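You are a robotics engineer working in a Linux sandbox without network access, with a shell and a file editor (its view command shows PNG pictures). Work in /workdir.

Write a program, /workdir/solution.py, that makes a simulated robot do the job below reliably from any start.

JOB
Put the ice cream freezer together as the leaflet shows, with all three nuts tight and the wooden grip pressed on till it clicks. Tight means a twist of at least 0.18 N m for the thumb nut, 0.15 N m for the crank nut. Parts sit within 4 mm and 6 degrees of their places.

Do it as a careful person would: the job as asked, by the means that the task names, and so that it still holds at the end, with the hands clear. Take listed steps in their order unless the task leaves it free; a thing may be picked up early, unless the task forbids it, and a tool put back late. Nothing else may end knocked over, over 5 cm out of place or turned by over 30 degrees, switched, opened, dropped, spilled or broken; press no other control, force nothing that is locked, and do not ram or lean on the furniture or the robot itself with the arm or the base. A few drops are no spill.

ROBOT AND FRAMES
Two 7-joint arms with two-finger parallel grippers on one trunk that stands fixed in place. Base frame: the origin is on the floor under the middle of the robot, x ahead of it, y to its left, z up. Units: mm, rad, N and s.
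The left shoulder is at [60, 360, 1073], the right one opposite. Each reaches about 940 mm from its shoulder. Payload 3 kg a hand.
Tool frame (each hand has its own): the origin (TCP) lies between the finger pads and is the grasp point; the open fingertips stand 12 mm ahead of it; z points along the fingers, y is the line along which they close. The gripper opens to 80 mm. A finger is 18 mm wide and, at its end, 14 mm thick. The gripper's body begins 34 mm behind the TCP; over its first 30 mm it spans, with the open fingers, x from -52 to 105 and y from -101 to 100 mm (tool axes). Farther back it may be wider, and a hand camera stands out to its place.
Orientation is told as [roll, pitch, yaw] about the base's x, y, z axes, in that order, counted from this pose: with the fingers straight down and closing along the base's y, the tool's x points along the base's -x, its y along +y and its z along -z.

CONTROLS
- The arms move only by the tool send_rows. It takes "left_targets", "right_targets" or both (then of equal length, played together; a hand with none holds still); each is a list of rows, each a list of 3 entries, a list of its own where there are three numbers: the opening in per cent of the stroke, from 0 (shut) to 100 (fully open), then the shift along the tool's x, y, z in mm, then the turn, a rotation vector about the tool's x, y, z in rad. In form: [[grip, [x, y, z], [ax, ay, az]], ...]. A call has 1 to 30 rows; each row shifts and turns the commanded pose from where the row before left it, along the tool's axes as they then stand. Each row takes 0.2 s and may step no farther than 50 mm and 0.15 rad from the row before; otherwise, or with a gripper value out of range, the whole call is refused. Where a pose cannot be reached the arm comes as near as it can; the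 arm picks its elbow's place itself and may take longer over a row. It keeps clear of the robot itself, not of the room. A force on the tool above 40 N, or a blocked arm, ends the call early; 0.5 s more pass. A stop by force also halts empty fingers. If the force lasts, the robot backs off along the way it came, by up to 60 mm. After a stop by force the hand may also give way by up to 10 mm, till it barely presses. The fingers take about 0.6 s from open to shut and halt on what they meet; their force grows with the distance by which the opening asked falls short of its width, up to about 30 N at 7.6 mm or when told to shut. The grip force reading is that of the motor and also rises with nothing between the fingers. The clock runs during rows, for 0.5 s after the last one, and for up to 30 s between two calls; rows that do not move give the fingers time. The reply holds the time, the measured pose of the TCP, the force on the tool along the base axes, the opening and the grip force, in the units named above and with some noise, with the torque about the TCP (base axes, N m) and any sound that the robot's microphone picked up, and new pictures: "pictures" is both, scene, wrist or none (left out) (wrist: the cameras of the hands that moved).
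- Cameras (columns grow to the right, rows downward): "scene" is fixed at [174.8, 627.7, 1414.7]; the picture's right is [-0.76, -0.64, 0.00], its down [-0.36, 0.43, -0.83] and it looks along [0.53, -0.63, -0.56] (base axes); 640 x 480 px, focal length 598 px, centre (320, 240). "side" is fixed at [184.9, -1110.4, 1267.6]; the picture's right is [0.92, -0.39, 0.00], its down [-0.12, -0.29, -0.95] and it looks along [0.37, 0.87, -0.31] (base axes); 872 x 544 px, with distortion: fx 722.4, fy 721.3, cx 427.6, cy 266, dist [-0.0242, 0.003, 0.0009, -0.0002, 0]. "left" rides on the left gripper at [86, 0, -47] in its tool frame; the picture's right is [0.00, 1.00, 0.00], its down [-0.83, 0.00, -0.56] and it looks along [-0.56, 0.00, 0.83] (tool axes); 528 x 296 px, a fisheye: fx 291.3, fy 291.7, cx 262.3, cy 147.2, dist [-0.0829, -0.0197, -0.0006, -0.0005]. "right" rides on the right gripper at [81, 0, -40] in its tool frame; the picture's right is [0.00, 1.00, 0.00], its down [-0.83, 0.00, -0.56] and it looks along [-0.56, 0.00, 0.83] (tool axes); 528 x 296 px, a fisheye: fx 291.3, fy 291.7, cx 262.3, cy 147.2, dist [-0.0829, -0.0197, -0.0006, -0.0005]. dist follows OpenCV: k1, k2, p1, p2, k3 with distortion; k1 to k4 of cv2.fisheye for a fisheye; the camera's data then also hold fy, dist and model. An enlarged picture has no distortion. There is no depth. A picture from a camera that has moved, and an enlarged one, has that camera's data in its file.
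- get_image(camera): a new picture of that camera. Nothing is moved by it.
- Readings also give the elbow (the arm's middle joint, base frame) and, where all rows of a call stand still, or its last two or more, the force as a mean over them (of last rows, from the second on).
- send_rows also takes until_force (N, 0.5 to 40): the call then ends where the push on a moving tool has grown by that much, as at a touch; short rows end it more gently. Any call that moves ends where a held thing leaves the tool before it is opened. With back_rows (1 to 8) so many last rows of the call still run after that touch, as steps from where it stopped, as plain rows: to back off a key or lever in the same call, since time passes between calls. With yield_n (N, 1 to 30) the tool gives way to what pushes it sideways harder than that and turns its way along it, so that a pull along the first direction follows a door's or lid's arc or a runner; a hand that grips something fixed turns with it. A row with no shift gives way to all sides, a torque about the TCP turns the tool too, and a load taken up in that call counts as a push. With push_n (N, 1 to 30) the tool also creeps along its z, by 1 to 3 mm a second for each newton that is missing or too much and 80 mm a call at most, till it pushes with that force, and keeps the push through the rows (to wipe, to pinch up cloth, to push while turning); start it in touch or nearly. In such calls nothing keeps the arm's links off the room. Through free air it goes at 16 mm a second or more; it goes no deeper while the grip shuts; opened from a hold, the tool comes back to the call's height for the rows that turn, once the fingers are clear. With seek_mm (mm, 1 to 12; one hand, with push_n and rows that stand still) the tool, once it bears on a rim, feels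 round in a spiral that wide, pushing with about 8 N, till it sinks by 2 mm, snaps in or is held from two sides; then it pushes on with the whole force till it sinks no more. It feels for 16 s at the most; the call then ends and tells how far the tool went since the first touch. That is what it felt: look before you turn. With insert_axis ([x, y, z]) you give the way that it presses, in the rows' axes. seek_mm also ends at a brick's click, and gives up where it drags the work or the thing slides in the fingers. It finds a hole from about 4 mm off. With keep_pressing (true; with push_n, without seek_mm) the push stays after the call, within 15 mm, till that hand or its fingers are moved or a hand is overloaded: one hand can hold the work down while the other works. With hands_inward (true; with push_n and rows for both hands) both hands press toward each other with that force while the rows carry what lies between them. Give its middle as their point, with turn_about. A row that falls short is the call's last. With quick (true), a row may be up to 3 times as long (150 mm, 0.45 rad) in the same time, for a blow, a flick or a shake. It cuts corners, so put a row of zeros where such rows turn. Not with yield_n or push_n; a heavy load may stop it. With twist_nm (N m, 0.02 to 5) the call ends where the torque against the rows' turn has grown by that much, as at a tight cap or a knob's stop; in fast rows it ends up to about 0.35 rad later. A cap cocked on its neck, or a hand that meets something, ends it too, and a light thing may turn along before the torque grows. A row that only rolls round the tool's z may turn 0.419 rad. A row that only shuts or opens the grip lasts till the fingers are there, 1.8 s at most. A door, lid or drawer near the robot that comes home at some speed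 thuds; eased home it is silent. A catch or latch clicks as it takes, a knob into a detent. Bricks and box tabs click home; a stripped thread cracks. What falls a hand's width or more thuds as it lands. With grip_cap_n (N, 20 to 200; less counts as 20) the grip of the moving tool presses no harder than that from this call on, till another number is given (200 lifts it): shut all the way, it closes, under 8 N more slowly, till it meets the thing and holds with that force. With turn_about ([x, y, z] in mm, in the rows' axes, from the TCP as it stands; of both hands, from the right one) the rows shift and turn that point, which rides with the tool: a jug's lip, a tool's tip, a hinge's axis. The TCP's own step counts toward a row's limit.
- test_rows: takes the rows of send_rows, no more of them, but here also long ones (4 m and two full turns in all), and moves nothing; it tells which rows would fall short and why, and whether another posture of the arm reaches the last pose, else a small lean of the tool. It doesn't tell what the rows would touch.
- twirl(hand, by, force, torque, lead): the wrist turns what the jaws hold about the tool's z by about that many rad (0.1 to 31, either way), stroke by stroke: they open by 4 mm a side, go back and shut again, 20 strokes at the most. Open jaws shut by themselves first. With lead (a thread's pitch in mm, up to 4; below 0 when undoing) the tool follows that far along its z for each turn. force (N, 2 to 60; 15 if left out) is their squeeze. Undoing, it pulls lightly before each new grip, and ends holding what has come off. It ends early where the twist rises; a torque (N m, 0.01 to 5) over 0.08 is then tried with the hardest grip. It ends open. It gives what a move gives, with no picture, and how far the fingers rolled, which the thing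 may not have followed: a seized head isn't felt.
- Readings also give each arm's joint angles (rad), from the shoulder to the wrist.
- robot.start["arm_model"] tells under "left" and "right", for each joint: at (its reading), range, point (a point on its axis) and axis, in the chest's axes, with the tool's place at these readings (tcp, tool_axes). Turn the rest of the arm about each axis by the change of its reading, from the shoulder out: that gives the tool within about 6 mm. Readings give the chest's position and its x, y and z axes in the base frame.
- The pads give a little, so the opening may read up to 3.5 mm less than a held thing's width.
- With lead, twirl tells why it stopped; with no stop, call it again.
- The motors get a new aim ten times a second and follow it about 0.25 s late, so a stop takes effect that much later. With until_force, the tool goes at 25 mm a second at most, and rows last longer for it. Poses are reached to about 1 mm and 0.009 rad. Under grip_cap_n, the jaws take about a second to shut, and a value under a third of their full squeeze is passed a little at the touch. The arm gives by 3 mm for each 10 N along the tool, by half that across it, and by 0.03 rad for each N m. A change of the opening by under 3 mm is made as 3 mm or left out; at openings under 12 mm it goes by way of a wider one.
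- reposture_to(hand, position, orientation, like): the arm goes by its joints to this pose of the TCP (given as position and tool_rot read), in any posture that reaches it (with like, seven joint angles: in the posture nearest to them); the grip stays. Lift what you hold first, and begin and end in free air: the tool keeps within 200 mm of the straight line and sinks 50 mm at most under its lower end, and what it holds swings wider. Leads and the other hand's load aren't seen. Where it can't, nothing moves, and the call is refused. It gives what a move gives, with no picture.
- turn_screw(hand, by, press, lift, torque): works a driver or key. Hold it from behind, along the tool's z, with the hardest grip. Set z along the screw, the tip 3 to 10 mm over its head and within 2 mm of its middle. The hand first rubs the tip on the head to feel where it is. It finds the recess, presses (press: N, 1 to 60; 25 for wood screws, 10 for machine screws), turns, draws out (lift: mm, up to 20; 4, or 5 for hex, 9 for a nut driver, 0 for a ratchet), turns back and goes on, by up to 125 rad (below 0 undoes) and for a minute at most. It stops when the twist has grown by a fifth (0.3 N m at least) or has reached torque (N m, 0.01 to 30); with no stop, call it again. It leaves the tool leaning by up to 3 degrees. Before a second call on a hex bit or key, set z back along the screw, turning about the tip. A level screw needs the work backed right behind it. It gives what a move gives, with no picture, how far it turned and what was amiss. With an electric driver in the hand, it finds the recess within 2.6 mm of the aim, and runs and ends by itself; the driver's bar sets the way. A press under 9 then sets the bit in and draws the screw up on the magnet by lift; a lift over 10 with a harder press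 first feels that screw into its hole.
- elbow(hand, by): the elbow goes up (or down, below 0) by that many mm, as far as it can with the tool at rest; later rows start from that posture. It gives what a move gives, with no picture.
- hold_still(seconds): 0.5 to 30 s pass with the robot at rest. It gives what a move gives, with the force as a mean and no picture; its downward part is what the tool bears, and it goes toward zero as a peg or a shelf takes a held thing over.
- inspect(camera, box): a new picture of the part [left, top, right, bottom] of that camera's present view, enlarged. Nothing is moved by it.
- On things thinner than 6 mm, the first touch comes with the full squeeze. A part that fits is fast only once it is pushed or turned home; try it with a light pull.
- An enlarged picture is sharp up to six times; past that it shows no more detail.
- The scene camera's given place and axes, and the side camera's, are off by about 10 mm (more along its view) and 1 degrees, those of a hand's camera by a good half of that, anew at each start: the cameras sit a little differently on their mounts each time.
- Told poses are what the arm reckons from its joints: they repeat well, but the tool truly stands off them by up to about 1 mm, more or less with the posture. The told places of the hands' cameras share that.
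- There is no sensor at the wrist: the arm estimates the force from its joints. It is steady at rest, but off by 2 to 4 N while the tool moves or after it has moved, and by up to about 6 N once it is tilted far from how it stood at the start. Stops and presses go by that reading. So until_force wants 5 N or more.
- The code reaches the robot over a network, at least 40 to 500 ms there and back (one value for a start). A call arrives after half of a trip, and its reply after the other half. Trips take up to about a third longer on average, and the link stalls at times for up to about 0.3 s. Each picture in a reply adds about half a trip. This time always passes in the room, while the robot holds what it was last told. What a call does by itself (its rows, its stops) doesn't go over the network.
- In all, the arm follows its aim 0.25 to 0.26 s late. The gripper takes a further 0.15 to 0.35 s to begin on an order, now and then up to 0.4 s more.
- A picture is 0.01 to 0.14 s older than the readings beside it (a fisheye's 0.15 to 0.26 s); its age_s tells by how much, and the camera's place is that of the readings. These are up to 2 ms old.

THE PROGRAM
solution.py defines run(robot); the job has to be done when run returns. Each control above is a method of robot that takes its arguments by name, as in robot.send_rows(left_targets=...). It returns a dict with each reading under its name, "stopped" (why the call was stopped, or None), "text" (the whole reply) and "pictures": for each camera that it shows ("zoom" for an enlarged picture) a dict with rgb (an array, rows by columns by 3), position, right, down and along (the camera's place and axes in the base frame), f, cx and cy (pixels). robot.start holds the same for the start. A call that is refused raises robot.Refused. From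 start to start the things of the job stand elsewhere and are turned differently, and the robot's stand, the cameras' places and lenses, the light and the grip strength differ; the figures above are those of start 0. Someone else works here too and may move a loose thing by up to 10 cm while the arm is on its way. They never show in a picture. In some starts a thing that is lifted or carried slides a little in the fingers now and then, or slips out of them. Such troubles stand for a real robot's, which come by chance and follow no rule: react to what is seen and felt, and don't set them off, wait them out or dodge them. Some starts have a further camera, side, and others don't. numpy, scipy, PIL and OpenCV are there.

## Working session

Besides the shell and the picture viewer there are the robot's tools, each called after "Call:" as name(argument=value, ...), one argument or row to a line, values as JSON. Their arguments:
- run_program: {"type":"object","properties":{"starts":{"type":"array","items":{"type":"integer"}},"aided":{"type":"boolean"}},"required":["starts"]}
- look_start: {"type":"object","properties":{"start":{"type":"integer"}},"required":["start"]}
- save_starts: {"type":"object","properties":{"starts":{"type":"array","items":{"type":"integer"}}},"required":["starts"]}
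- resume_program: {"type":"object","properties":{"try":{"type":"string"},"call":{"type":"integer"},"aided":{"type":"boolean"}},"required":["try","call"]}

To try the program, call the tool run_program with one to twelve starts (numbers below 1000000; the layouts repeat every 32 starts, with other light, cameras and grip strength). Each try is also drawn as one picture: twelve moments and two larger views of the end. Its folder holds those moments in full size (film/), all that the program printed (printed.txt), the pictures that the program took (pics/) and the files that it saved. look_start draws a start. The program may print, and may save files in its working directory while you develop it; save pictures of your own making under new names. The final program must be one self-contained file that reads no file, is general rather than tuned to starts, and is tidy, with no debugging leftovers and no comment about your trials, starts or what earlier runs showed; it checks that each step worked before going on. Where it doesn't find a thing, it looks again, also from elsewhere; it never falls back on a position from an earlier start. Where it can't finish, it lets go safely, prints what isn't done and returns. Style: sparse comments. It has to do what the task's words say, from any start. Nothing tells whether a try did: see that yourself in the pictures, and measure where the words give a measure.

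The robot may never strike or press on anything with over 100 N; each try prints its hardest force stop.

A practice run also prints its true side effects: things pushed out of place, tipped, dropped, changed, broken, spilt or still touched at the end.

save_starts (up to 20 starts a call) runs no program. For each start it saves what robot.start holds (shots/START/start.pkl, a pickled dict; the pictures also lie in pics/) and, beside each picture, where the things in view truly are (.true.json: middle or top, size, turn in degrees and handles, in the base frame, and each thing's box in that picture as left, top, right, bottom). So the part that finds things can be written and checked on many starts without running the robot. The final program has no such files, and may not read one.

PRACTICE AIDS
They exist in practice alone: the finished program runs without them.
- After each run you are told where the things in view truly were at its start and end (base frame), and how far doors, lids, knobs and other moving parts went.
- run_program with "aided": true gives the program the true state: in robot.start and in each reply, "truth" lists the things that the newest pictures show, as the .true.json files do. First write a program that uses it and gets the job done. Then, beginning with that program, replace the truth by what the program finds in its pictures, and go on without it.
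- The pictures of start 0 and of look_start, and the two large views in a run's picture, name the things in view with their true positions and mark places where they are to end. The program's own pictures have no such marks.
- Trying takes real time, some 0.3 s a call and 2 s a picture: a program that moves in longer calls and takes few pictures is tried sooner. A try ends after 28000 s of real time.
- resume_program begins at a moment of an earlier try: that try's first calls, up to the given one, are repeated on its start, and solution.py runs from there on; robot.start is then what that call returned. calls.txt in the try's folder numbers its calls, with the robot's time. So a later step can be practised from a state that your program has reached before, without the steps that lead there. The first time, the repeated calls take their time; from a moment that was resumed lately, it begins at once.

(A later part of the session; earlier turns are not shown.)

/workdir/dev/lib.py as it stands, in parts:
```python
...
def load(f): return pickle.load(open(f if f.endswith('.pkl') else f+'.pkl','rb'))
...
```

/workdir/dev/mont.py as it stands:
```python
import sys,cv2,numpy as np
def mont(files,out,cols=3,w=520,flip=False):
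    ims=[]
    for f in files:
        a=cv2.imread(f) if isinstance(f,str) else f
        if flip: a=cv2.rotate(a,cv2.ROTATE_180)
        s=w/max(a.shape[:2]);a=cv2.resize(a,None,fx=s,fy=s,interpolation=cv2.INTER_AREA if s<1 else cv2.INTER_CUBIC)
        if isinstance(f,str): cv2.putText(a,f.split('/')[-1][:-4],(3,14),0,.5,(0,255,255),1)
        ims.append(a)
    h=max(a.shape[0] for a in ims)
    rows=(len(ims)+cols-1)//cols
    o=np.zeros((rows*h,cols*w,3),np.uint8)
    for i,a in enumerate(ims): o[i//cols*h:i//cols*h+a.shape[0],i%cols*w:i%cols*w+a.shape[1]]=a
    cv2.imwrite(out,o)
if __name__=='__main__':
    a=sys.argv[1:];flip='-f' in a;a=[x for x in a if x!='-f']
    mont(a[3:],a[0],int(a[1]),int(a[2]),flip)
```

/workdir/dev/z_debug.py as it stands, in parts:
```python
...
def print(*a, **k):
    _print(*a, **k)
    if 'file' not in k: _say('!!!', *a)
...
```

```bash
cd /workdir/src; cat f_bench.py g_job.py
```

```text
# ---------------------------------------------------------------- finding, taking and moving things

SURE = 0.62
LOOKOUTS = (680, 230), (610, 390), (740, 100)


class Bench:
    """What is known of the things on the table, and the ways to handle them."""

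    def __init__(self, robot):
        self.link = Link(robot)
        self.left, self.right = self.hands = [Hand(self.link, name) for name in ('left', 'right')]
        self.things = [Thing(part) for part in
                       (TUB, BRIDGE, LID, CAN, CRANK, THUMB_NUT, THUMB_NUT, DASHER, GRIP, CRANK_NUT)]
        self.tub, self.bridge, self.lid, self.can, self.crank, *self.thumb_nuts = self.things[:7]
        self.dasher, self.grip, self.crank_nut = self.things[7:]
        self.tub.seat = np.eye(4)
        self.site = None

    def others(self, thing=None):
        held = [hand.load for hand in self.hands]
        return [t for t in self.things if t is not thing and t.T is not None and t not in held]

    def scene(self, thing=None):
        return [(t.part.shape, t.T) for t in self.others(thing) if not t.lost]

    def obstacles(self, thing=None):
        return np.vstack([np.zeros((0, 3))] + [t.skin for t in self.others(thing)])

    def place(self, thing, T):
        """Notes a thing's pose; what is mounted goes with the tub."""
        if thing is self.tub and thing.T is not None:
            for rider in self.others(thing):
                if rider.seat is not None:
                    rider.T = T @ inv(thing.T) @ rider.T
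        thing.T, thing.lost = T, False

    def travel(self, hand, T, within=2.0):
        """Goes up, across above all that stands near the way, and down to T."""
        start, P = hand.T, self.obstacles()
        radius, depth = 110, max(sag(G, hand.jaws) for G in (start, T))
        if hand.load:
            skin = apply(hand.carried, hand.load.part.shape.skin)
            radius = max(radius, norm(skin[:, :2], axis=1).max())
            depth = max(depth, *[-(skin @ G[2, :3]).min() for G in (start, T)])
        off = off_way(P, start[:3, 3], T[:3, 3])
        height = 18 + max(P[off < radius + 25, 2].max(initial=TABLE + 20) + depth,
                          P[off < 240, 2].max(initial=TABLE) - 120)
        hand.go(raised(start, height), raised(T, height), T, within=within)

    def park(self, hand):
        T = tool_pose((540, -460 * hand.side, 1080))
        if hand.miss(T) > 10:
            self.travel(hand, T, within=8)

    def call_up(self, hand):
        self.park(self.left if hand is self.right else self.right)

    def overview(self, hand, lookout=LOOKOUTS[0]):
        hand.jaws = 80
        self.travel(hand, tool_pose((lookout[0], -lookout[1] * hand.side, 1080), tilt=-0.35), within=8)
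        return hand.view([72, 0, 452, 296])

    def search(self, thing, views):
        others = self.scene(thing)
        found = [recognise(view, thing.part, T, others) for view in views
                 for T in scan(view, thing.part, np.eye(4), others)[:6]]
        T, score = max(found, key=lambda item: item[1], default=(None, 0))
        if score > SURE:
            self.place(thing, T @ upright(yaw=pi) if thing is self.tub and yaw_of(T) > 0 else T)

    def review(self, view):
        """Checks the things on the table that the view should show, and looks for those that are lost."""
        for thing in self.others():
            if thing.lost or not thing.on_table:
                continue
            others = self.scene(thing)
            if view.shown(thing.part.shape, thing.T, others) > (0.3 if thing is self.tub else 0.8):
                T, score = recognise(view, thing.part, thing.T, others)
                if score > 0.5:
                    self.place(thing, T)
                thing.lost = score <= 0.5
        for thing in self.things:
            if thing.lost:
                self.search(thing, [view])

    def find(self, thing):
        """Has a fresh look at the thing's side of the table, and goes on looking till it is found."""
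        hands = self.hands if thing.T is None or thing.T[1, 3] > 0 else self.hands[::-1]
        for lookout in LOOKOUTS:
            for hand in hands:
                self.call_up(hand)
                self.review(self.overview(hand, lookout))
                if not thing.lost:
                    return
        raise Trouble(f'the {thing.part.name} is nowhere to be seen')

    def get_bearings(self):
        """Finds where the cameras truly sit, from the fingers and the tub, and then all things."""
        fingers = [[hand.view_fingers()] for hand in self.hands]
        views = []
        for hand, seen in zip(self.hands, fingers):
            hand.go(tool_pose((hand.T[0, 3], -hand.side * LOOKOUTS[0][1], 1080)), within=8)
        for hand, seen in zip(self.hands, fingers):
            views.append(self.overview(hand))
            seen[:] = hand.find_camera(seen + [hand.view_fingers()])
        for thing in self.things:
            self.search(thing, views)
        if self.tub.lost:
            self.find(self.tub)
        for hand, seen in zip(self.hands, fingers):
            self.call_up(hand)
            x, y = np.clip(self.tub.T[:2, 3], (680, -60), (810, 60))
            tub, sights = Placement(self.tub.T, (9, 9, 0.5, 0.001, 0.001, 0.05)), []
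            for T in (tool_pose((x - 70, y - 30 * hand.side, 1030)),
                      frame(spin([0, -0.4, 0]), (x - 110, y - 10 * hand.side, 1030)) @ tool_pose(0, 2.6 * hand.side)):
                hand.go(T)
                sights.append(Sight(hand.look(self.tub.skin, 10), TUB.shape, tub, trust=0.05))
            fit(seen + sights, [hand.mount, tub], (8, 6, 4, 3, 2.5))

    def measure(self, hand, thing, views, pivot, reach=6, rise=2, lean=0.002):
        """Fits a thing in close views; the arm's own errors go into its pose."""
        turns = [UP * a + thing.T[:3, 1] * b for a in spread(0.07 * bool(thing.part.period), 0.035)
                 for b in spread(0.12 * (lean > 0.05), 0.06)]
        T, agreement = locate(views, thing.part.shape, thing.T, pivot, (reach, reach, rise), turns,
                              (reach, reach, rise, lean, lean, 0.06), behind=self.scene(thing))
        if agreement < 0.5:
            thing.lost = thing.seat is None
            raise Trouble(f'the {thing.part.name} is not where it was expected')
        self.place(thing, T)

    def effort(self, hand, hold, T, P, least=5, rises=(0, 30, 70, 120)):
        """How awkward it is to come down to tool pose T among the points; infinite where it can't be done."""
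        strain = max(hand.strain(T), hand.strain(shifted(T, UP * rises[-1])))
        room = np.inf
        for rise in rises:
            if strain < np.inf and room >= least:
                room = min(room, hand.clearance(shifted(T, UP * rise), hold.opening, P))
        return strain + 2 * max(0, 22 - room) if room >= least else np.inf

    def grasps(self, thing, P, least=5):
        """The ways to take the thing as (effort, hand, hold), the easiest first."""
        options = [(self.effort(hand, hold, thing.T @ hold.T, P, least) + 50 * hold.tilt, hand, hold)
                   for hold in thing.part.holds if box_distance(BODY_BOXES, hold.T, thing.part.shape.skin) > 2
                   for hand in self.hands]
        return sorted((option for option in options if option[0] < np.inf), key=lambda option: option[0])

    def take(self, hand, thing, hold):
        self.call_up(hand)
        hand.jaws = hold.opening
        hover = thing.top + 24 - (thing.T @ hold.T)[2, 3]
        views = []
        for rise in (hover + 60, hover):
            T = shifted(thing.T @ hold.T, UP * rise)
            hand.go(T) if views else self.travel(hand, T)
            views.append(hand.look(thing.skin, 12))
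            self.measure(hand, thing, views, thing.heart, reach=10 if len(views) == 1 else 4)
        hand.go(shifted(thing.T @ hold.T, UP * (hover - 8)), within=0.6)
        if hand.feel(thing.T @ hold.T):
            raise Trouble(f'something is in the way of the fingers at the {thing.part.name}')
        hand.go(thing.T @ hold.T, within=0.7)
        hand.grip(0)
        hand.hold, hand.carried = hold, inv(hand.T) @ thing.T
        if not hand.holding:
            raise Trouble(f'the fingers missed the {thing.part.name}')
        hand.carried[1, 3] = inv(hold.T)[1, 3]
        hand.load = thing

    def let_go(self, hand):
        """Opens the fingers and draws them clear of the thing."""
        thing, hand.load = hand.load, None
        self.place(thing, hand.T @ hand.carried)
        hand.grip(hand.hold.opening)
        hand.go(raised(hand.T, thing.top + 30), pace=15)

    def free_places(self, thing, hand):
        """Poses on the table with room round them, off the tub's way and in easy reach, the best first."""
        places = grid(np.arange(580, 861, 12), np.arange(-500, 501, 12), spread(pi / 2, pi / 6))
        places = places[norm(places[:, :2] - hand.shoulder[:2], axis=1) < 740]
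        plan = (thing.skin - thing.heart)[::1 + len(thing.skin) // 60] @ [1, 1j, 0]
        P = (places @ [1, 1j, 0])[:, None] + np.exp(1j * places[:, 2:]) * plan
        P = np.stack([P.real, P.imag], axis=-1)
        site = self.tub.T if self.site is None else self.site
        room = np.minimum(off_way(P, self.tub.T[:3, 3], site[:3, 3]) - 175, P[..., 0] - TABLE_X[0] - 25)
        for other in self.others(thing):
            margin = 50 if max(thing.top, other.top) > TABLE + 60 else 20
            room = np.minimum(room, cKDTree(other.skin[:, :2]).query(P)[0] - margin)
        room = room.min(1)
        cost = norm(places[:, :2] - thing.heart[:2], axis=1) + 20 * abs(places[:, 2]) - 5 * room.clip(0, 25)
        centred = upright(*-thing.part.heart[:2])
        return [upright(x, y, TABLE, yaw_of(thing.T) + turn) @ centred
                for x, y, turn in places[room > 0][np.argsort(cost[room > 0])[:100]]]

    def free_place(self, thing, hand, hold):
        P = self.obstacles(thing)
        return next((T for T in self.free_places(thing, hand) if self.effort(hand, hold, T @ hold.T, P, 10) < 30), None)

    def set_down(self, hand, place):
        thing, T = hand.load, place @ inv(hand.carried)
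        self.travel(hand, shifted(T, UP * 12))
        hand.feel(shifted(T, UP * -6), 6)
        self.let_go(hand)
        thing.T = upright(*thing.T[:2, 3], TABLE, yaw_of(thing.T))

    def move_aside(self, thing):
        """Carries the thing to a free place, or else a neighbour that is in the way."""
        self.find(thing)
        loose = [t for t in self.others() if t.seat is None and not t.lost]
        for candidate in sorted(loose, key=lambda t: norm((t.heart - thing.heart)[:2]))[:4]:
            for _, hand, hold in self.grasps(candidate, self.obstacles(candidate))[:12:3]:
                place = self.free_place(candidate, hand, hold)
                if place is not None:
                    self.take(hand, candidate, hold)
                    self.set_down(hand, place)
                    return
        raise Trouble(f'the {thing.part.name} cannot be moved')

    def recover(self):
        """Leaves both hands empty and clear of the things."""
        for hand in self.hands:
            if hand.load and hand.holding:
                place = self.free_place(hand.load, hand, hand.hold)
                self.set_down(hand, hand.load.T if place is None else place)
                continue
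            if hand.load:
                hand.load.lost, hand.load = True, None
            hand.grip(max(hand.jaws, hand.reading('opening') + 12))
            hand.go(raised(hand.T, 1020), within=8)


# ---------------------------------------------------------------- the leaflet's steps

CRANK_YAW = -pi / 3
THREAD = 6


class Joint:
    """How a thing goes to its seat in the tub's frame.

    At `clear` above the seat it moves freely, and held `aside` it lets the camera see the guides
    within `span` of the seat. Each stage is a guide to follow and the height to go down to.
    """

    def __init__(self, thing, seat, clear, aside, span, *stages):
        self.thing, self.seat, self.stages = thing, seat, stages
        self.clear, self.aside, self.span = clear, aside, span
        self.guides = list(dict.fromkeys(guide for guide, _ in stages))

    def goal(self, turn, guide=None, rise=0.0):
        seats = [g.T @ inv(g.seat) @ self.seat for g in (guide or self.guides[-1], self.guides[-1])]
        return upright(*seats[0][:3, 3] + UP * rise, yaw_of(seats[1]) + turn)

    def peeks(self, T):
        return [shifted(T, UP * self.clear + side * self.aside * T[:3, 1]) for side in (1, -1)]

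    def focus(self, guide):
        P = guide.skin
        P = P[norm(P[:, :2] - self.goal(0, guide)[:2, 3], axis=1) < self.span]
        return P[P[:, 2] > P[:, 2].max() - 45]


class Job(Bench):
    def steps(self):
        tub, can, dasher, crank = self.tub, self.can, self.dasher, self.crank
        arm = upright(z=178, yaw=CRANK_YAW)

        def mounting(thing, *joint):
            return f'mounting the {thing.part.name}', partial(self.mount, Joint(thing, *joint))

        yield 'finding the parts', self.get_bearings
        yield 'drawing the tub within reach', self.draw_tub
        yield mounting(can, upright(z=20), 155, 30, 120, (tub, 17), (tub, 0))
        yield mounting(dasher, upright(z=23, yaw=CRANK_YAW), 152, 45, 45, (can, 121), (can, 60), (can, 0))
        yield mounting(self.lid, upright(z=130), 90, 62, 45, (dasher, 80), (dasher, 40), (can, 20), (can, 10))
        yield mounting(self.bridge, upright(z=135), 82, 40, 120, (dasher, 50), (dasher, 31), (tub, 28), (tub, 0))
        for nut, x in zip(self.thumb_nuts, (102, -102)):
            yield mounting(nut, upright(x, z=148), 28, 30, 20, (tub, 16), (tub, 0))
            yield 'tightening the thumb nut', partial(self.tighten_thumb_nut, nut)
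        yield mounting(crank, arm, 42, 35, 10, (dasher, 31), (dasher, 14), (dasher, 0))
        yield mounting(self.crank_nut, upright(z=196), 28, 35, 10, (dasher, 13), (dasher, 0))
        yield 'tightening the crank nut', self.tighten_crank_nut
        yield mounting(self.grip, arm @ upright(80, z=13), 40, 32, 15, (crank, 29), (crank, 0))
        yield 'pressing the wooden grip on', self.press_grip
        yield 'setting the crank as shown', self.set_crank

    def site_strain(self, site):
        """Both hands work over the tub's middle, and the right one brings a nut to either stud."""
        jobs = [(self.left, 0, 330), (self.right, 0, 300), (self.right, 102, 200), (self.right, -102, 200)]
        return sum(hand.strain(tool_pose(apply(site, (x, 0, z)), hand.easy_yaw(site))) for hand, x, z in jobs)

    def draw_tub(self):
        tub = self.tub
        self.find(tub)
        if self.site is None:
            hearts = np.array([t.heart for t in self.others(tub) if t.seat is None])
            sites = [upright(x, y, TABLE, yaw_of(tub.T) + turn)
                     for x, y, turn in grid(np.arange(660, 761, 10), spread(50, 10), spread(0.3, 0.15))]
            self.site = min(sites, key=lambda S: self.site_strain(S) + 0.1 * norm((S - tub.T)[:3, 3])
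                            + 20 * abs(yaw_of(inv(S) @ tub.T))
                            + 0.3 * (190 - off_way(hearts, tub.T[:3, 3], S[:3, 3])).clip(0).sum())
        for _ in range(8):
            blocking = [t for t in self.others(tub) if t.seat is None and self.blocks_site(t)]
            if not blocking:
                break
            self.move_aside(max(blocking, key=lambda t: t.top))
        P = self.obstacles(tub)
        options = [(effort + self.effort(hand, hold, self.site @ hold.T, P), hand, hold)
                   for effort, hand, hold in self.grasps(tub, P)]
        effort, hand, hold = min(options, key=lambda option: option[0], default=(np.inf, None, None))
        if effort == np.inf:
            raise Trouble('there is no way to take hold of the tub')
        self.take(hand, tub, hold)
        hand.go(upright(*self.site[:2, 3], tub.T[2, 3], yaw_of(self.site)) @ inv(hand.carried), pace=8, within=3)
        self.let_go(hand)
        tub.T = upright(*tub.T[:2, 3], TABLE, yaw_of(tub.T))

    def blocks_site(self, thing):
        """Whether the thing is in the tub's way, or could not be taken from beside the freezer."""
        tall = thing.top > TABLE + 120
        if off_way(thing.skin, self.tub.T[:3, 3], self.site[:3, 3]).min() < (128 if tall else 98):
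            return True
        if norm((thing.heart - self.site[:3, 3])[:2]) > 250 or thing in (self.can, self.bridge):
            return False
        freezer = [TUB.shape.skin] + ([] if tall else [BRIDGE.shape.skin + 135 * UP, DASHER.shape.skin + 23 * UP])
        return not any(hold.firm for _, _, hold in self.grasps(thing, apply(self.site, np.vstack(freezer)), 12))

    def plan(self, joint):
        """The easiest way to take the thing and mount it: hand, hold and the turn about its seat."""
        thing, P = joint.thing, self.obstacles(joint.thing)
        turns = np.arange(0, 2 * pi - 0.01, thing.part.period or pi / 12)
        last = joint.stages[-1][1]
        best, choice = np.inf, None
        for effort, hand, hold in self.grasps(thing, P):
            if effort >= best:
                break
            for turn in turns if hold.firm else ():
                T = joint.goal(turn) @ hold.T
                total = effort + max(hand.strain(peek) for peek in joint.peeks(T))
                if total < best:
                    total += self.effort(hand, hold, shifted(T, UP * last), P, 0.5, (0, 25, joint.clear))
                if total < best:
                    best, choice = total, (hand, hold, turn)
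        return choice

    def mount(self, joint):
        thing = joint.thing
        for _ in range(4):
            if thing.lost or thing.on_table:
                self.find(thing)
            choice = self.plan(joint)
            if choice:
                break
            self.move_aside(thing)
        else:
            raise Trouble(f'there is no way to mount the {thing.part.name}')
        hand, hold, turn = choice
        self.take(hand, thing, hold)
        for _ in range(3):
            self.take_aim(hand, joint, turn)
            if self.insert(hand, joint, turn):
                break
        else:
            raise Trouble(f'the {thing.part.name} does not go on')
        self.let_go(hand)
        self.confirm(hand, joint, turn)

    def confirm(self, hand, joint, turn):
        thing, goal = joint.thing, joint.goal(0)
        thing.T, views = goal, []
        P = thing.skin[thing.skin[:, 2] > thing.top - 45]
        for T in joint.peeks(joint.goal(turn) @ hand.hold.T):
            hand.go(raised(hand.T, T[2, 3]), T)
            views.append(hand.look(P, 10))
        self.measure(hand, thing, views, P.mean(0), rise=8, lean=0.1 if thing in (self.lid, self.crank) else 0.002)
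        error = (thing.T - goal)[:3, 3]
        if norm(error[:2]) > 3.5 or abs(error[2]) > 3 or lean_of(thing.T) > (0.2 if thing is self.crank else 0.06):
            raise Trouble(f'the {thing.part.name} does not sit properly')
        thing.seat = joint.seat

    def take_aim(self, hand, joint, turn):
        """Measures the guides and the thing in the hand, from either side of the seat."""
        thing, views = joint.thing, {t: [] for t in (joint.thing, *joint.guides)}
        for k, T in enumerate(joint.peeks(joint.goal(turn) @ inv(hand.carried))):
            hand.go(T) if k else self.travel(hand, T)
            views[thing].append(hand.look(apply(hand.T @ hand.carried, thing.part.shape.skin), 6))
            for guide in joint.guides:
                views[guide].append(hand.look(joint.focus(guide), 10))
        turns = spread(0.12, 0.04)[:, None] * [0, 1, 0]
        hand.carried, agreement = locate(views.pop(thing), thing.part.shape, hand.carried, np.zeros(3), (4, 0, 6), turns,
                                         (1, 0.3, 1, 0.01, 0.03, 0.01), riding=True)
        if agreement < 0.5:
            raise Trouble(f'the {thing.part.name} has shifted in the fingers')
        for guide in joint.guides[::-1]:
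            for view in views[guide]:
                view.covers.append((thing.part.shape, view.tool @ hand.carried))
            self.measure(hand, guide, views[guide], joint.focus(guide).mean(0))

    def insert(self, hand, joint, turn):
        """Lowers the thing stage by stage; tells whether it came down to its seat."""
        def pose(guide, rise):
            return joint.goal(turn, guide, rise) @ inv(hand.carried)

        hand.go(pose(joint.guides[0], joint.clear))
        hand.go(pose(*joint.stages[0]), within=0.35, pace=15)
        for guide, rise in joint.stages[1:]:
            goal = pose(guide, rise)
            if hand.feel(shifted(goal, UP * (-4 if rise == 0 else 0))) and hand.T[2, 3] > goal[2, 3] + 2.5:
                hand.go(raised(hand.T, pose(guide, joint.clear)[2, 3]), pace=10)
                return False
        return True

    def regard(self, hand, thing, T, **slack):
        """Measures a mounted thing on the way down to tool pose T."""
        views = []
        for rise in (90, 35):
            hand.go(shifted(T, UP * rise)) if views else self.travel(hand, shifted(T, UP * rise))
            views.append(hand.look(thing.skin, 10))
        self.measure(hand, thing, views, thing.heart, **slack)

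    def screw(self, hand, nut, yaw, sweep, twist):
        """Turns the nut down in strokes round the tool's yaw, till it takes well over the twist."""
        hand.hold = nut.part.holds[0]
        hand.jaws = opening = hand.hold.width + 9
        self.regard(hand, nut, tool_pose(nut.T[:3, 3] + 17 * UP, yaw), rise=6)
        seated = self.tub.T[2, 3] + nut.seat[2, 3] - THREAD
        free_strokes = int((nut.T[2, 3] - seated - 1.5) * 2 * pi / sweep)
        T = tool_pose(nut.T[:3, 3] + 14.5 * UP, yaw + sweep / 2)
        hand.go(shifted(T, UP * 24), within=0.5)
        if hand.feel(T):
            raise Trouble(f'something is in the way of the fingers at the {nut.part.name}')
        hand.go(T, within=0.6)
        hand.send(hand.twist(0, sweep))
        if not hand.holding:
            raise Trouble(f'the fingers missed the {nut.part.name}')
        for _ in range(min(free_strokes, int(5 * 2 * pi / sweep)) // 2):
            hand.send((hand.twist(opening, -sweep) + hand.twist(0, sweep)) * 2)
        felt = [0.0]
        while np.mean(felt[-2:]) < twist + 0.07:
            if len(felt) > 36:
                raise Trouble(f'the {nut.part.name} does not get tight')
            if len(felt) > 1:
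                stroke = 0.6 if felt[-1] > 0.13 else sweep
                hand.send(hand.twist(opening, -stroke) + hand.twist(0, stroke))
            felt.append(hand.let_twist_go(opening))
        hand.go(shifted(hand.T, UP * 50), pace=15)
        nut.T[2, 3] = seated

    def tighten(self, nut, hand, yaw, sweep, twist, lever, width):
        """The other hand stands round the lever like a fork, so that nothing turns along with the nut."""
        fork = self.left if hand is self.right else self.right
        x, y, _ = self.tub.T[:3, 3] - lever
        T = tool_pose(lever, np.arctan2(y, x), 0.85)
        back = shifted(T, -45 * T[:3, 2])
        self.call_up(fork)
        fork.jaws = width + 20
        self.travel(fork, back, within=0.8)
        try:
            if fork.feel(T):
                raise Trouble(f'something is in the way of the {fork.name} fingers')
            fork.grip(width + 4)
            self.screw(hand, nut, yaw, sweep, twist)
        finally:
            fork.grip(width + 20)
            fork.go(back, pace=10)
        self.park(hand)

    def tighten_thumb_nut(self, nut):
        x, y, _ = (self.tub.T - nut.T)[:3, 3]
        ear = apply(self.tub.T, (-1.04 * nut.seat[0, 3], 0, 134))
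        self.tighten(nut, self.left if y < 0 else self.right, np.arctan2(y, x), 2.2, 0.18, ear, 28)

    def regard_crank(self):
        self.call_up(self.right)
        self.right.jaws = 60
        T = tool_pose(apply(self.crank.T, (50, 0, 60)), yaw_of(self.crank.T) + pi)
        self.regard(self.right, self.crank, T, reach=10, rise=6, lean=0.1)

    def tighten_crank_nut(self):
        self.regard_crank()
        crank, nut = self.crank, self.crank_nut
        self.tighten(nut, self.left, yaw_of(crank.T), 1.6, 0.15, apply(crank.T, (80, 0, 9)), 25)
        crank.T = upright(*nut.T[:3, 3] - 12 * UP, yaw_of(crank.T))
        self.regard_crank()

    def press_grip(self):
        hand, grip, yaw = self.right, self.grip, yaw_of(self.crank.T) + pi
        self.call_up(hand)
        hand.jaws = 40
        self.regard(hand, grip, tool_pose(grip.T[:3, 3] + 35 * UP, yaw))
        hand.grip(0)
        T = tool_pose(apply(grip.T, (0, 0, 54)), yaw)
        hand.go(shifted(T, UP * 8), within=0.5)
        self.link.heard, free = '', hand.reading('contact_force')[2]
        hand.feel(shifted(T, UP * -10), 6)
        for _ in range(25):
            hand.send(hand.rows([upright(z=1)] * 2 + [np.eye(4)] * 2))
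            if hand.reading('contact_force')[2] - free > (24 if self.link.heard else 33):
                break
        else:
            raise Trouble('the wooden grip does not bear a press')
        hand.go(shifted(T, UP * 40), pace=10)

    def set_crank(self):
        """Leads the crank by its wooden grip to where the leaflet shows it."""
        hand, crank = self.right, self.crank
        self.find(self.tub)
        for _ in range(3):
            self.regard_crank()
            error = wrap(yaw_of(self.tub.T) + CRANK_YAW - yaw_of(crank.T))
            if abs(error) < 0.04:
                return
            hub, hold = upright(*crank.T[:3, 3], yaw_of(crank.T)), tool_pose((80, 0, 47), pi)
            hand.jaws = 44
            hand.go(shifted(hub @ hold, UP * 30), within=0.8)
            if hand.feel(hub @ hold):
                raise Trouble('something is in the way of the fingers at the wooden grip')
            hand.grip(28)
            hand.go(hub @ upright(yaw=error + 0.01 * np.sign(error)) @ hold, pace=5, within=1)
            hand.grip(44)
            hand.go(shifted(hand.T, UP * 40))
            crank.T = hub @ upright(yaw=error)
            self.grip.T = crank.T @ upright(80, z=12)
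        raise Trouble('the crank does not stay where it is led')

    def work(self):
        steps = list(self.steps())
        for k, (name, step) in enumerate(steps):
            if not self.attempt(name, step):
                print('Not done:', ', '.join(name for name, _ in steps[k:]))
                break
        for hand in self.hands:
            self.park(hand)

    def attempt(self, name, step):
        for _ in range(4):
            try:
                step()
                return True
            except Trouble as trouble:
                print(f'While {name}: {trouble}.')
                self.recover()
        return False


def run(robot):
    Job(robot).work()
```

```bash
cd /workdir/dev; ls; cat build.py ed.py lib.py; cat z_debug.py 2>/dev/null || cat ../src/z_debug.py; ls ../runs | tail -20
```

```text
base.py
build.py
cal0.py
cal1.pkl
cal1.py
cal2.py
cal3.pkl
cal3.py
cal4.py
cal5.pkl
cal5.py
col1.py
dimfit.py
dims1.py
dims2.py
dims3.py
dims4.py
ed.py
exp_drop.py
leaf1.py
lib.py
mont.py
par1.pkl
par2.pkl
par3.pkl
scan1.py
scan2.py
scan3.py
scan4.py
tw.py
vis0.py
xh.py
z_debug.py
"""build.py [final] | [resume RUN CALL FIRST LAST] ; extra patch in dev/patch.py if 'patch' given"""
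import glob,sys
a=sys.argv[1:];s=''.join(open(f).read() for f in sorted(glob.glob('/workdir/src/[a-y]_*.py')))
if 'final' not in a:
    s+=open('/workdir/dev/z_debug.py').read()
    s+='RESUME = '+(repr((open(f'/workdir/runs/{a[1]}/state{a[2]}.pkl','rb').read(),int(a[3]),int(a[4]))) if a and a[0]=='resume' else 'None')+'\n'
    if 'patch' in a: s+=open('/workdir/dev/patch.py').read()
compile(s,'solution.py','exec');open('/workdir/solution.py','w').write(s);print(len(s.split('\n')),'lines')
def sub(f,a,b):
    f='/workdir/src/'+f if '/' not in f else f
    s=open(f).read();assert s.count(a)==1,(f,a,s.count(a));open(f,'w').write(s.replace(a,b))
def cut(f,a,b,new=''):
    f='/workdir/src/'+f if '/' not in f else f
    s=open(f).read();assert s.count(a)==1,(f,a,s.count(a));i=s.index(a);j=s.index(b,i+1) if b else len(s);open(f,'w').write(s[:i]+new+s[j:])
import sys,pickle,glob,cv2,numpy as np,time
sys.path.insert(0,'/workdir/dev')
from mont import mont
for _f in sorted(glob.glob('/workdir/src/[a-y]_*.py')): exec(compile(open(_f).read(),_f,'exec'))
np.set_printoptions(precision=2,suppress=True,linewidth=180)
def load(f): return pickle.load(open(f if f.endswith('.pkl') else f+'.pkl','rb'))
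def rot(rpy): return Rotation.from_euler('xyz',rpy).as_matrix()@DOWNWARD
def mount_of(start,n):
    return Placement(inv(frame(rot(start[n+'_tool_rot']),start[n+'_position']))@camera_frame(start['pictures'][n]),[12,6,10,.015,.015,.015])
def draw(view,items,scale=1.5):
    im=cv2.resize(view.rgb[...,::-1].copy(),None,fx=scale,fy=scale,interpolation=cv2.INTER_CUBIC)
    for k,(sh,T) in enumerate(items):
        P,_=view.outline(sh,T);P=apply(T,P);P=P[~view.covered(P)]
        for q in view.project(P):
            if abs(q).max()<3000: cv2.circle(im,tuple(np.round(((q+.5)*scale-.5)*16).astype(int)),16,[(0,255,0),(255,255,0),(255,0,255)][k%3],-1,cv2.LINE_AA,4)
    return im


# ================================================================ debug hooks
import pickle, time, traceback
np.set_printoptions(precision=2, suppress=True, linewidth=200)
_J = {}
_LOG = None
_print = print
def print(*a, **k):
    _print(*a, **k)
    if 'file' not in k: _say('!!!', *a)
def _p(T): return f'[{T[0,3]:.1f} {T[1,3]:.1f} {T[2,3]:.1f} y{np.degrees(yaw_of(T)):.1f} l{np.degrees(lean_of(T)):.1f}]'
def _t(T): return _p(T @ frame(DOWNWARD))
def _say(*a):
    j = _J.get('j'); print(f"{j.link.readings['clock']:.0f} c{_J.get('n',0)}" if j else '', *a, file=_LOG, flush=True)
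def _wrap(cls, name, before=None, after=None):
    f = getattr(cls, name)
    def g(self, *a, **k):
        if before: before(self, *a, **k)
        r = f(self, *a, **k)
        if after: after(self, r, *a, **k)
        return r
    setattr(cls, name, g)
def _call(self, r, control, **k):
    _J['n'] = _J.get('n', 0) + 1
    if r.get('heard'): _say('   HEARD', r['heard'])
    if r.get('stopped') and 'until_force' not in k: _say('   STOP', r['stopped'][:150])
    if control != 'inspect':
        x = [l[:300] for l in r['text'].split('\n') if not l.startswith(('left_','right_','chest','clock','stopped in row','heard','stops so far')) and l.strip() and 'joints allow' not in l]
        if x: _say('   TEXT', x)
_wrap(Link, 'call', after=_call)
_wrap(Job, 'attempt', lambda s, name, step: (_J.update(j=s), _say('=====', name, time.strftime('%H:%M:%S'), round(time.process_time())), _snap(s)))
def _snap(s):
    st = dict(things=[(t.T, t.seat, t.lost) for t in s.things], site=s.site, mounts=[(h.mount.guess, h.mount.offset) for h in s.hands], jaws=[h.jaws for h in s.hands], lens=[{k: v for k, v in h.lens.items() if k != 'rgb'} for h in s.hands])
    pickle.dump(st, open(f"state{_J.get('n',0)}.pkl", 'wb'))
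_wrap(Bench, 'get_bearings', after=lambda s, r: [_say(h.name, h.mount.offset * [1,1,1,100,100,100]) for h in s.hands])
_wrap(Bench, 'search', after=lambda s, r, t, v: _say('search', t.part.name, 'LOST' if t.lost else _p(t.T), round(_J.pop('best', 0), 2)))
_wrap(Bench, 'take', lambda s, h, t, o: _say('take', h.name, t.part.name, _p(t.T), 'tool', _t(t.T @ o.T)), lambda s, r, h, t, o: _say('  held', h.reading('opening'), h.reading('contact_force'), _p(o.T @ h.carried)))
_wrap(Bench, 'set_down', after=lambda s, r, h, p: _say('set down', _t(h.T)))
_wrap(Job, 'draw_tub', after=lambda s, r: _say('site', _p(s.site), 'tub', _p(s.tub.T)))
_wrap(Job, 'take_aim', after=lambda s, r, h, j, turn: _say('  in hand', _p(h.hold.T @ h.carried), 'goals', *[_p(j.goal(turn, g)) for g in j.guides]))
_wrap(Hand, 'feel', lambda s, T, *a: _J.update(f0=s.reading('contact_force')), lambda s, r, T, *a: _say('  feel', 'TOUCH' if r else 'free', _t(s.T), 'off', s.T[:3, 3] - T[:3, 3], 'F', s.reading('contact_force') - _J['f0'], 'o', s.reading('opening')))
_wrap(Hand, 'let_twist_go', lambda s, o: _J.update(o=s.reading('opening'), f=s.reading('contact_force')), lambda s, r, o: _say(f"  twist {r:.2f} o {_J['o']}", _J['f'] - s.reading('contact_force')))
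_wrap(Job, 'confirm', after=lambda s, r, h, j, turn: _say('  confirmed', (j.thing.T - j.goal(0))[:3, 3], _p(j.thing.T)))
_wrap(Job, 'press_grip', after=lambda s, r: _say('  pressed', s.link.heard))
_locate, _recognise = locate, recognise
def recognise(view, part, T, others):
    _J['quiet'] = True; r = _recognise(view, part, T, others); _J['quiet'] = False
    _J['best'] = max(_J.get('best', 0), r[1]); return r
def locate(views, shape, T, pivot, reach, turns, slack, riding=False, behind=()):
    r = _locate(views, shape, T, pivot, reach, turns, slack, riding, behind)
    if not _J.get('quiet'):
        name = [t.part.name for t in _J['j'].things if t.part.shape is shape][0]; k = _J['k'] = _J.get('k', 0) + 1
        d = apply(r[0] @ inv(T), pivot) - pivot
        _say(f"  fit{k} {name}{' (held)' if riding else ''} agree {r[1]:.2f} shift", d, 'turn', np.degrees(turn_of((r[0] @ inv(T))[:3, :3])))
        ims = []
        for v in views:
            W = (v.tool if riding else np.eye(4)) @ r[0]; im = v.rgb[..., ::-1].copy()
            P = apply(W, v.outline(shape, W)[0]); P = P[~v.covered(P, behind)]
            for q in v.project(P):
                if abs(q).max() < 3000: cv2.circle(im, tuple(np.round(q * 16).astype(int)), 14, (0, 255, 0), -1, cv2.LINE_AA, 4)
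            ims.append(im)
        cv2.imwrite(f'fit{k:03d}.jpg', np.hstack(ims))
        if SAVE: pickle.dump(dict(name=name, T=T, pivot=pivot, reach=reach, turns=turns, slack=slack, riding=riding, result=r, behind=[([t.part.name for t in _J['j'].things if t.part.shape is s][0], G) for s, G in behind],
            views=[dict(png=cv2.imencode('.jpg', v.rgb, [1, 97])[1], f=v.f, centre=v.centre, tool=v.tool, mount=v.mount.T, opening=v.opening, load=v.covers[1][1] if len(v.covers) > 1 else None) for v in views], held=[h.load.part.name for h in _J['j'].hands if h.load]), open(f'fit{k:03d}.pkl', 'wb'))
    return r
_wrap(Hand, 'view', after=lambda s, r, box: setattr(r, 'opening', s.reading('opening')))
SAVE = True
def run(robot):
    global _LOG
    _LOG = open('log.txt', 'w'); _J['t0'] = time.time()
    try:
        if RESUME:
            st = pickle.loads(RESUME[0]); robot.start['pictures'] = {n: dict(l, rgb=np.zeros((296, 528, 3))) for n, l in zip(('left', 'right'), st['lens'])}
            for k, v in robot.hold_still(seconds=0.5).items():
                if k != 'pictures': robot.start[k] = v
        j = Job(robot)
        if RESUME:
            for t, (T, seat, lost) in zip(j.things, st['things']): t.T, t.seat, t.lost = T, seat, lost
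            for h, (g, o), jaws in zip(j.hands, st['mounts'], st['jaws']): h.mount = Placement(g, h.mount.slack); h.mount.offset = o; h.jaws = jaws
            j.site = st['site']; steps = list(j.steps())[RESUME[1]:RESUME[2]]; j.steps = lambda: steps
        j.work(); _say('END')
    except Exception:
        print(traceback.format_exc()[-600:])
025_start5
025_start6
025_start7
025_start8
025_start9
026_start4
027_start4
028_start4
029_start0
029_start1
029_start10
029_start12
029_start14
029_start15
029_start16
029_start17
029_start18
029_start3
029_start4
029_start9
```

View /workdir/start0/pics/000_scene.png

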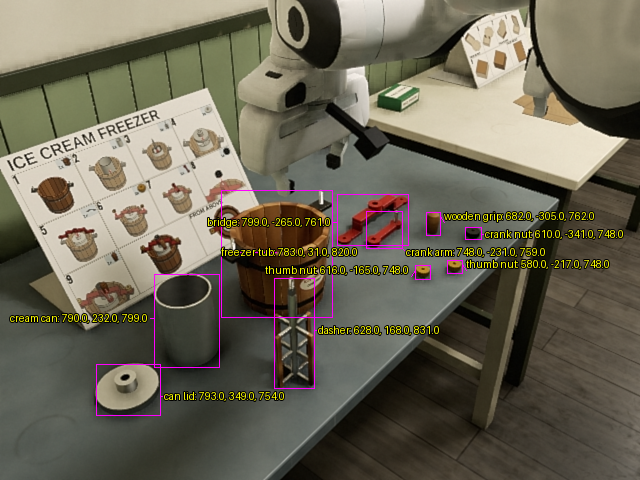

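```bash
cd /workdir; head -c 1800 runs/028_start4/printed.txt; echo; ls runs/028_start4; cat dev/xh.py | head -40; cd dev; python3 -c "
from lib import *
s=load('/workdir/shots/0/start.pkl')
m=s['arm_model']['right']
print(type(m)); 
for k,v in (m.items() if isinstance(m,dict) else enumerate(m)): print(k,v)
import json
print(open(glob.glob('/workdir/shots/0/pics/*scene*.true.json')[0]).read()[:900])
"
```

```text
free tq0.05 t636 1.75 - ['rolled: 0.593', ' 1'] nut [708.0, -57.0, 891.0] yaw -75.0
free tq0.09 t644 1.75 - ['rolled: 0.593', ' 1'] nut [708.0, -57.0, 891.0] yaw -109.0
free tq0.09 t652 1.75 - ['rolled: 0.593', ' 1'] nut [708.0, -57.0, 890.0] yaw -144.0
free tq0.12 t660 1.74 - ['rolled: 0.593', ' 1'] nut [708.0, -58.0, 890.0] yaw -178.0
free tw0.1 t665 2.27 stopped in row 3 (right hand): the torque grew by the amount asked; the com [] nut [708.0, -58.0, 890.0] yaw 177.0
free tw0.15 t672 1.71 - [] nut [708.0, -58.0, 890.0] yaw 140.0
free tw0.15 t678 1.71 - [] nut [708.0, -58.0, 890.0] yaw 104.0
free tw0.2 t684 1.71 - [] nut [708.0, -58.0, 890.0] yaw 68.0
long t694 0.86 - [] nut [707.0, -58.0, 890.0] yaw 16.0
long t701 0.85 - [] nut [707.0, -58.0, 890.0] yaw 4.0
long t708 0.85 - [] nut [707.0, -58.0, 890.0] yaw 0.0
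long t715 0.85 - [] nut [707.0, -58.0, 890.0] yaw -1.0
long t723 0.85 - [] nut [707.0, -58.0, 890.0] yaw -2.0
long t730 0.85 - [] nut [707.0, -58.0, 890.0] yaw -2.0
tq0.18 t748 2.31 ROSE ['rolled: 0.017', ' 2'] nut [708.0, -58.0, 890.0] yaw -2.0
tq0.2 t763 2.31 ROSE ['rolled: 0.017', ' 2'] nut [708.0, -58.0, 890.0] yaw -2.0
tq0.22 t778 2.30 ROSE ['rolled: 0.017', ' 2'] nut [708.0, -58.0, 890.0] yaw -2.0
tq0.24 t796 1.54 - ['rolled: 0.803', ' 2'] nut [707.0, -59.0, 890.0] yaw -2.0
tq0.26 t812 2.27 ROSE ['rolled: 0.017', ' 2'] nut [707.0, -59.0, 890.0] yaw -2.0
tq0.28 t830 1.50 - ['rolled: 0.803', ' 2'] nut [707.0, -59.0, 890.0] yaw -2.0
tw0.15 t836 2.32 stopped in row 2 (right hand): the torque grew by the amount asked; the com [] nut [707.0, -59.0, 890.0] yaw -2.0
tw0.2 t841 2.31 stopped in row 3 (right hand): the torque grew by the amount asked; the com [] nut [707.0, -59.0, 890.0] yaw -2.0
tw0.2 t845 2.27 stopped in row 3 (right hand): the torque grew by the 
calls.txt
film
film.png
pics
printed.txt
solution.py
import numpy as np
Z=[0,0,0]
def nut(robot):
    for t in robot.get_image(camera='right')['truth']:
        if 'thumb nut' in t['name'] and t['centre'][2]>760: return f"nut {t['centre']} yaw {t['yaw']}"
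def show(tag,d): print(tag,'t%.0f'%d['clock'],'yaw %.3f'%d['right_tool_rot'][2],'Mz',d['right_moment'][2],'o',d['right_opening'],d['right_grip_force'],(d['stopped'] or '')[:80],[l[:300] for l in d['text'].split('\n') if l.strip() and not l.startswith(('left','right','chest','clock','stopped in','stops so'))],end=' ')
o=42
def back(robot,to=2.35):
    d=robot.send_rows(right_targets=[[o,Z,Z]]); a=d['right_tool_rot'][2]-to; n=int(abs(a)/.4)+1
    return robot.send_rows(right_targets=[[o,Z,[0,0,a/n]]]*n)
<class 'dict'>
at [-0.01588, -0.24801, 0.01693, 2.41938, 0.00506, 0.96988, -0.00192]
range [[-2.86234, 2.86234], [-1.72788, 1.72788], [-2.86234, 2.86234], [0.10472, 3.03687], [-2.86234, 2.86234], [-0.57596, 3.12414], [-3.64774, 2.07694]]
point [[60.0, -360.0, 0.0], [60.0, -360.0, 0.0], [-17.6, -358.8, 306.3], [62.4, -358.6, 326.6], [425.8, -359.1, 177.7], [425.8, -359.1, 177.7], [513.9, -359.3, 70.7]]
axis [[0.0, 0.0, 1.0], [0.0159, 0.9999, 0.0], [-0.2455, 0.0039, 0.9694], [-0.0004, 1.0, -0.0041], [0.8251, -0.002, -0.5651], [0.0024, 1.0, 0.0], [0.0004, 0.0, -1.0]]
slides [False, False, False, False, False, False, False]
tcp [513.9, -359.3, -29.3]
tool_axes [[-1.0, 0.0005, -0.0004], [0.0005, 1.0, 0.0], [0.0004, 0.0, -1.0]]
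{"time_s": 0.0, "things": [{"name": "freezer tub", "centre": [783.0, 31.0, 820.0], "size": [234.0, 168.0, 161.0], "yaw": -91.0, "tilt": 0, "foot_top_z": [740.0, 901.0], "box": [221, 190, 332, 317]}, {"name": "cream can", "centre": [790.0, 232.0, 799.0], "size": [82.0, 82.0, 118.0], "yaw": -93.0, "tilt": 0, "foot_top_z": [740.0, 858.0], "handles": [[750.0, 234.0, 850.0]], "box": [154, 274, 219, 367]}, {"name": "dasher", "centre": [628.0, 168.0, 831.0], "size": [72.0, 72.0, 182.0], "yaw": -90.0, "tilt": 0, "foot_top_z": [740.0, 922.0], "handles": [[628.0, 168.0, 870.0]], "box": [274, 278, 314, 388]}, {"name": "can lid", "centre": [793.0, 349.0, 754.0], "size": [90.0, 90.0, 28.0], "yaw": -67.0, "tilt": 0, "foot_top_z": [740.0, 768.0], "handles": [[793.0, 349.0, 760.0]], "box": [96, 364, 160, 415]}, {"name": "bridge", "centre": [799.0, -265.0, 761.0], "size": [232.0, 30.0, 42.0], "yaw": -90.
```

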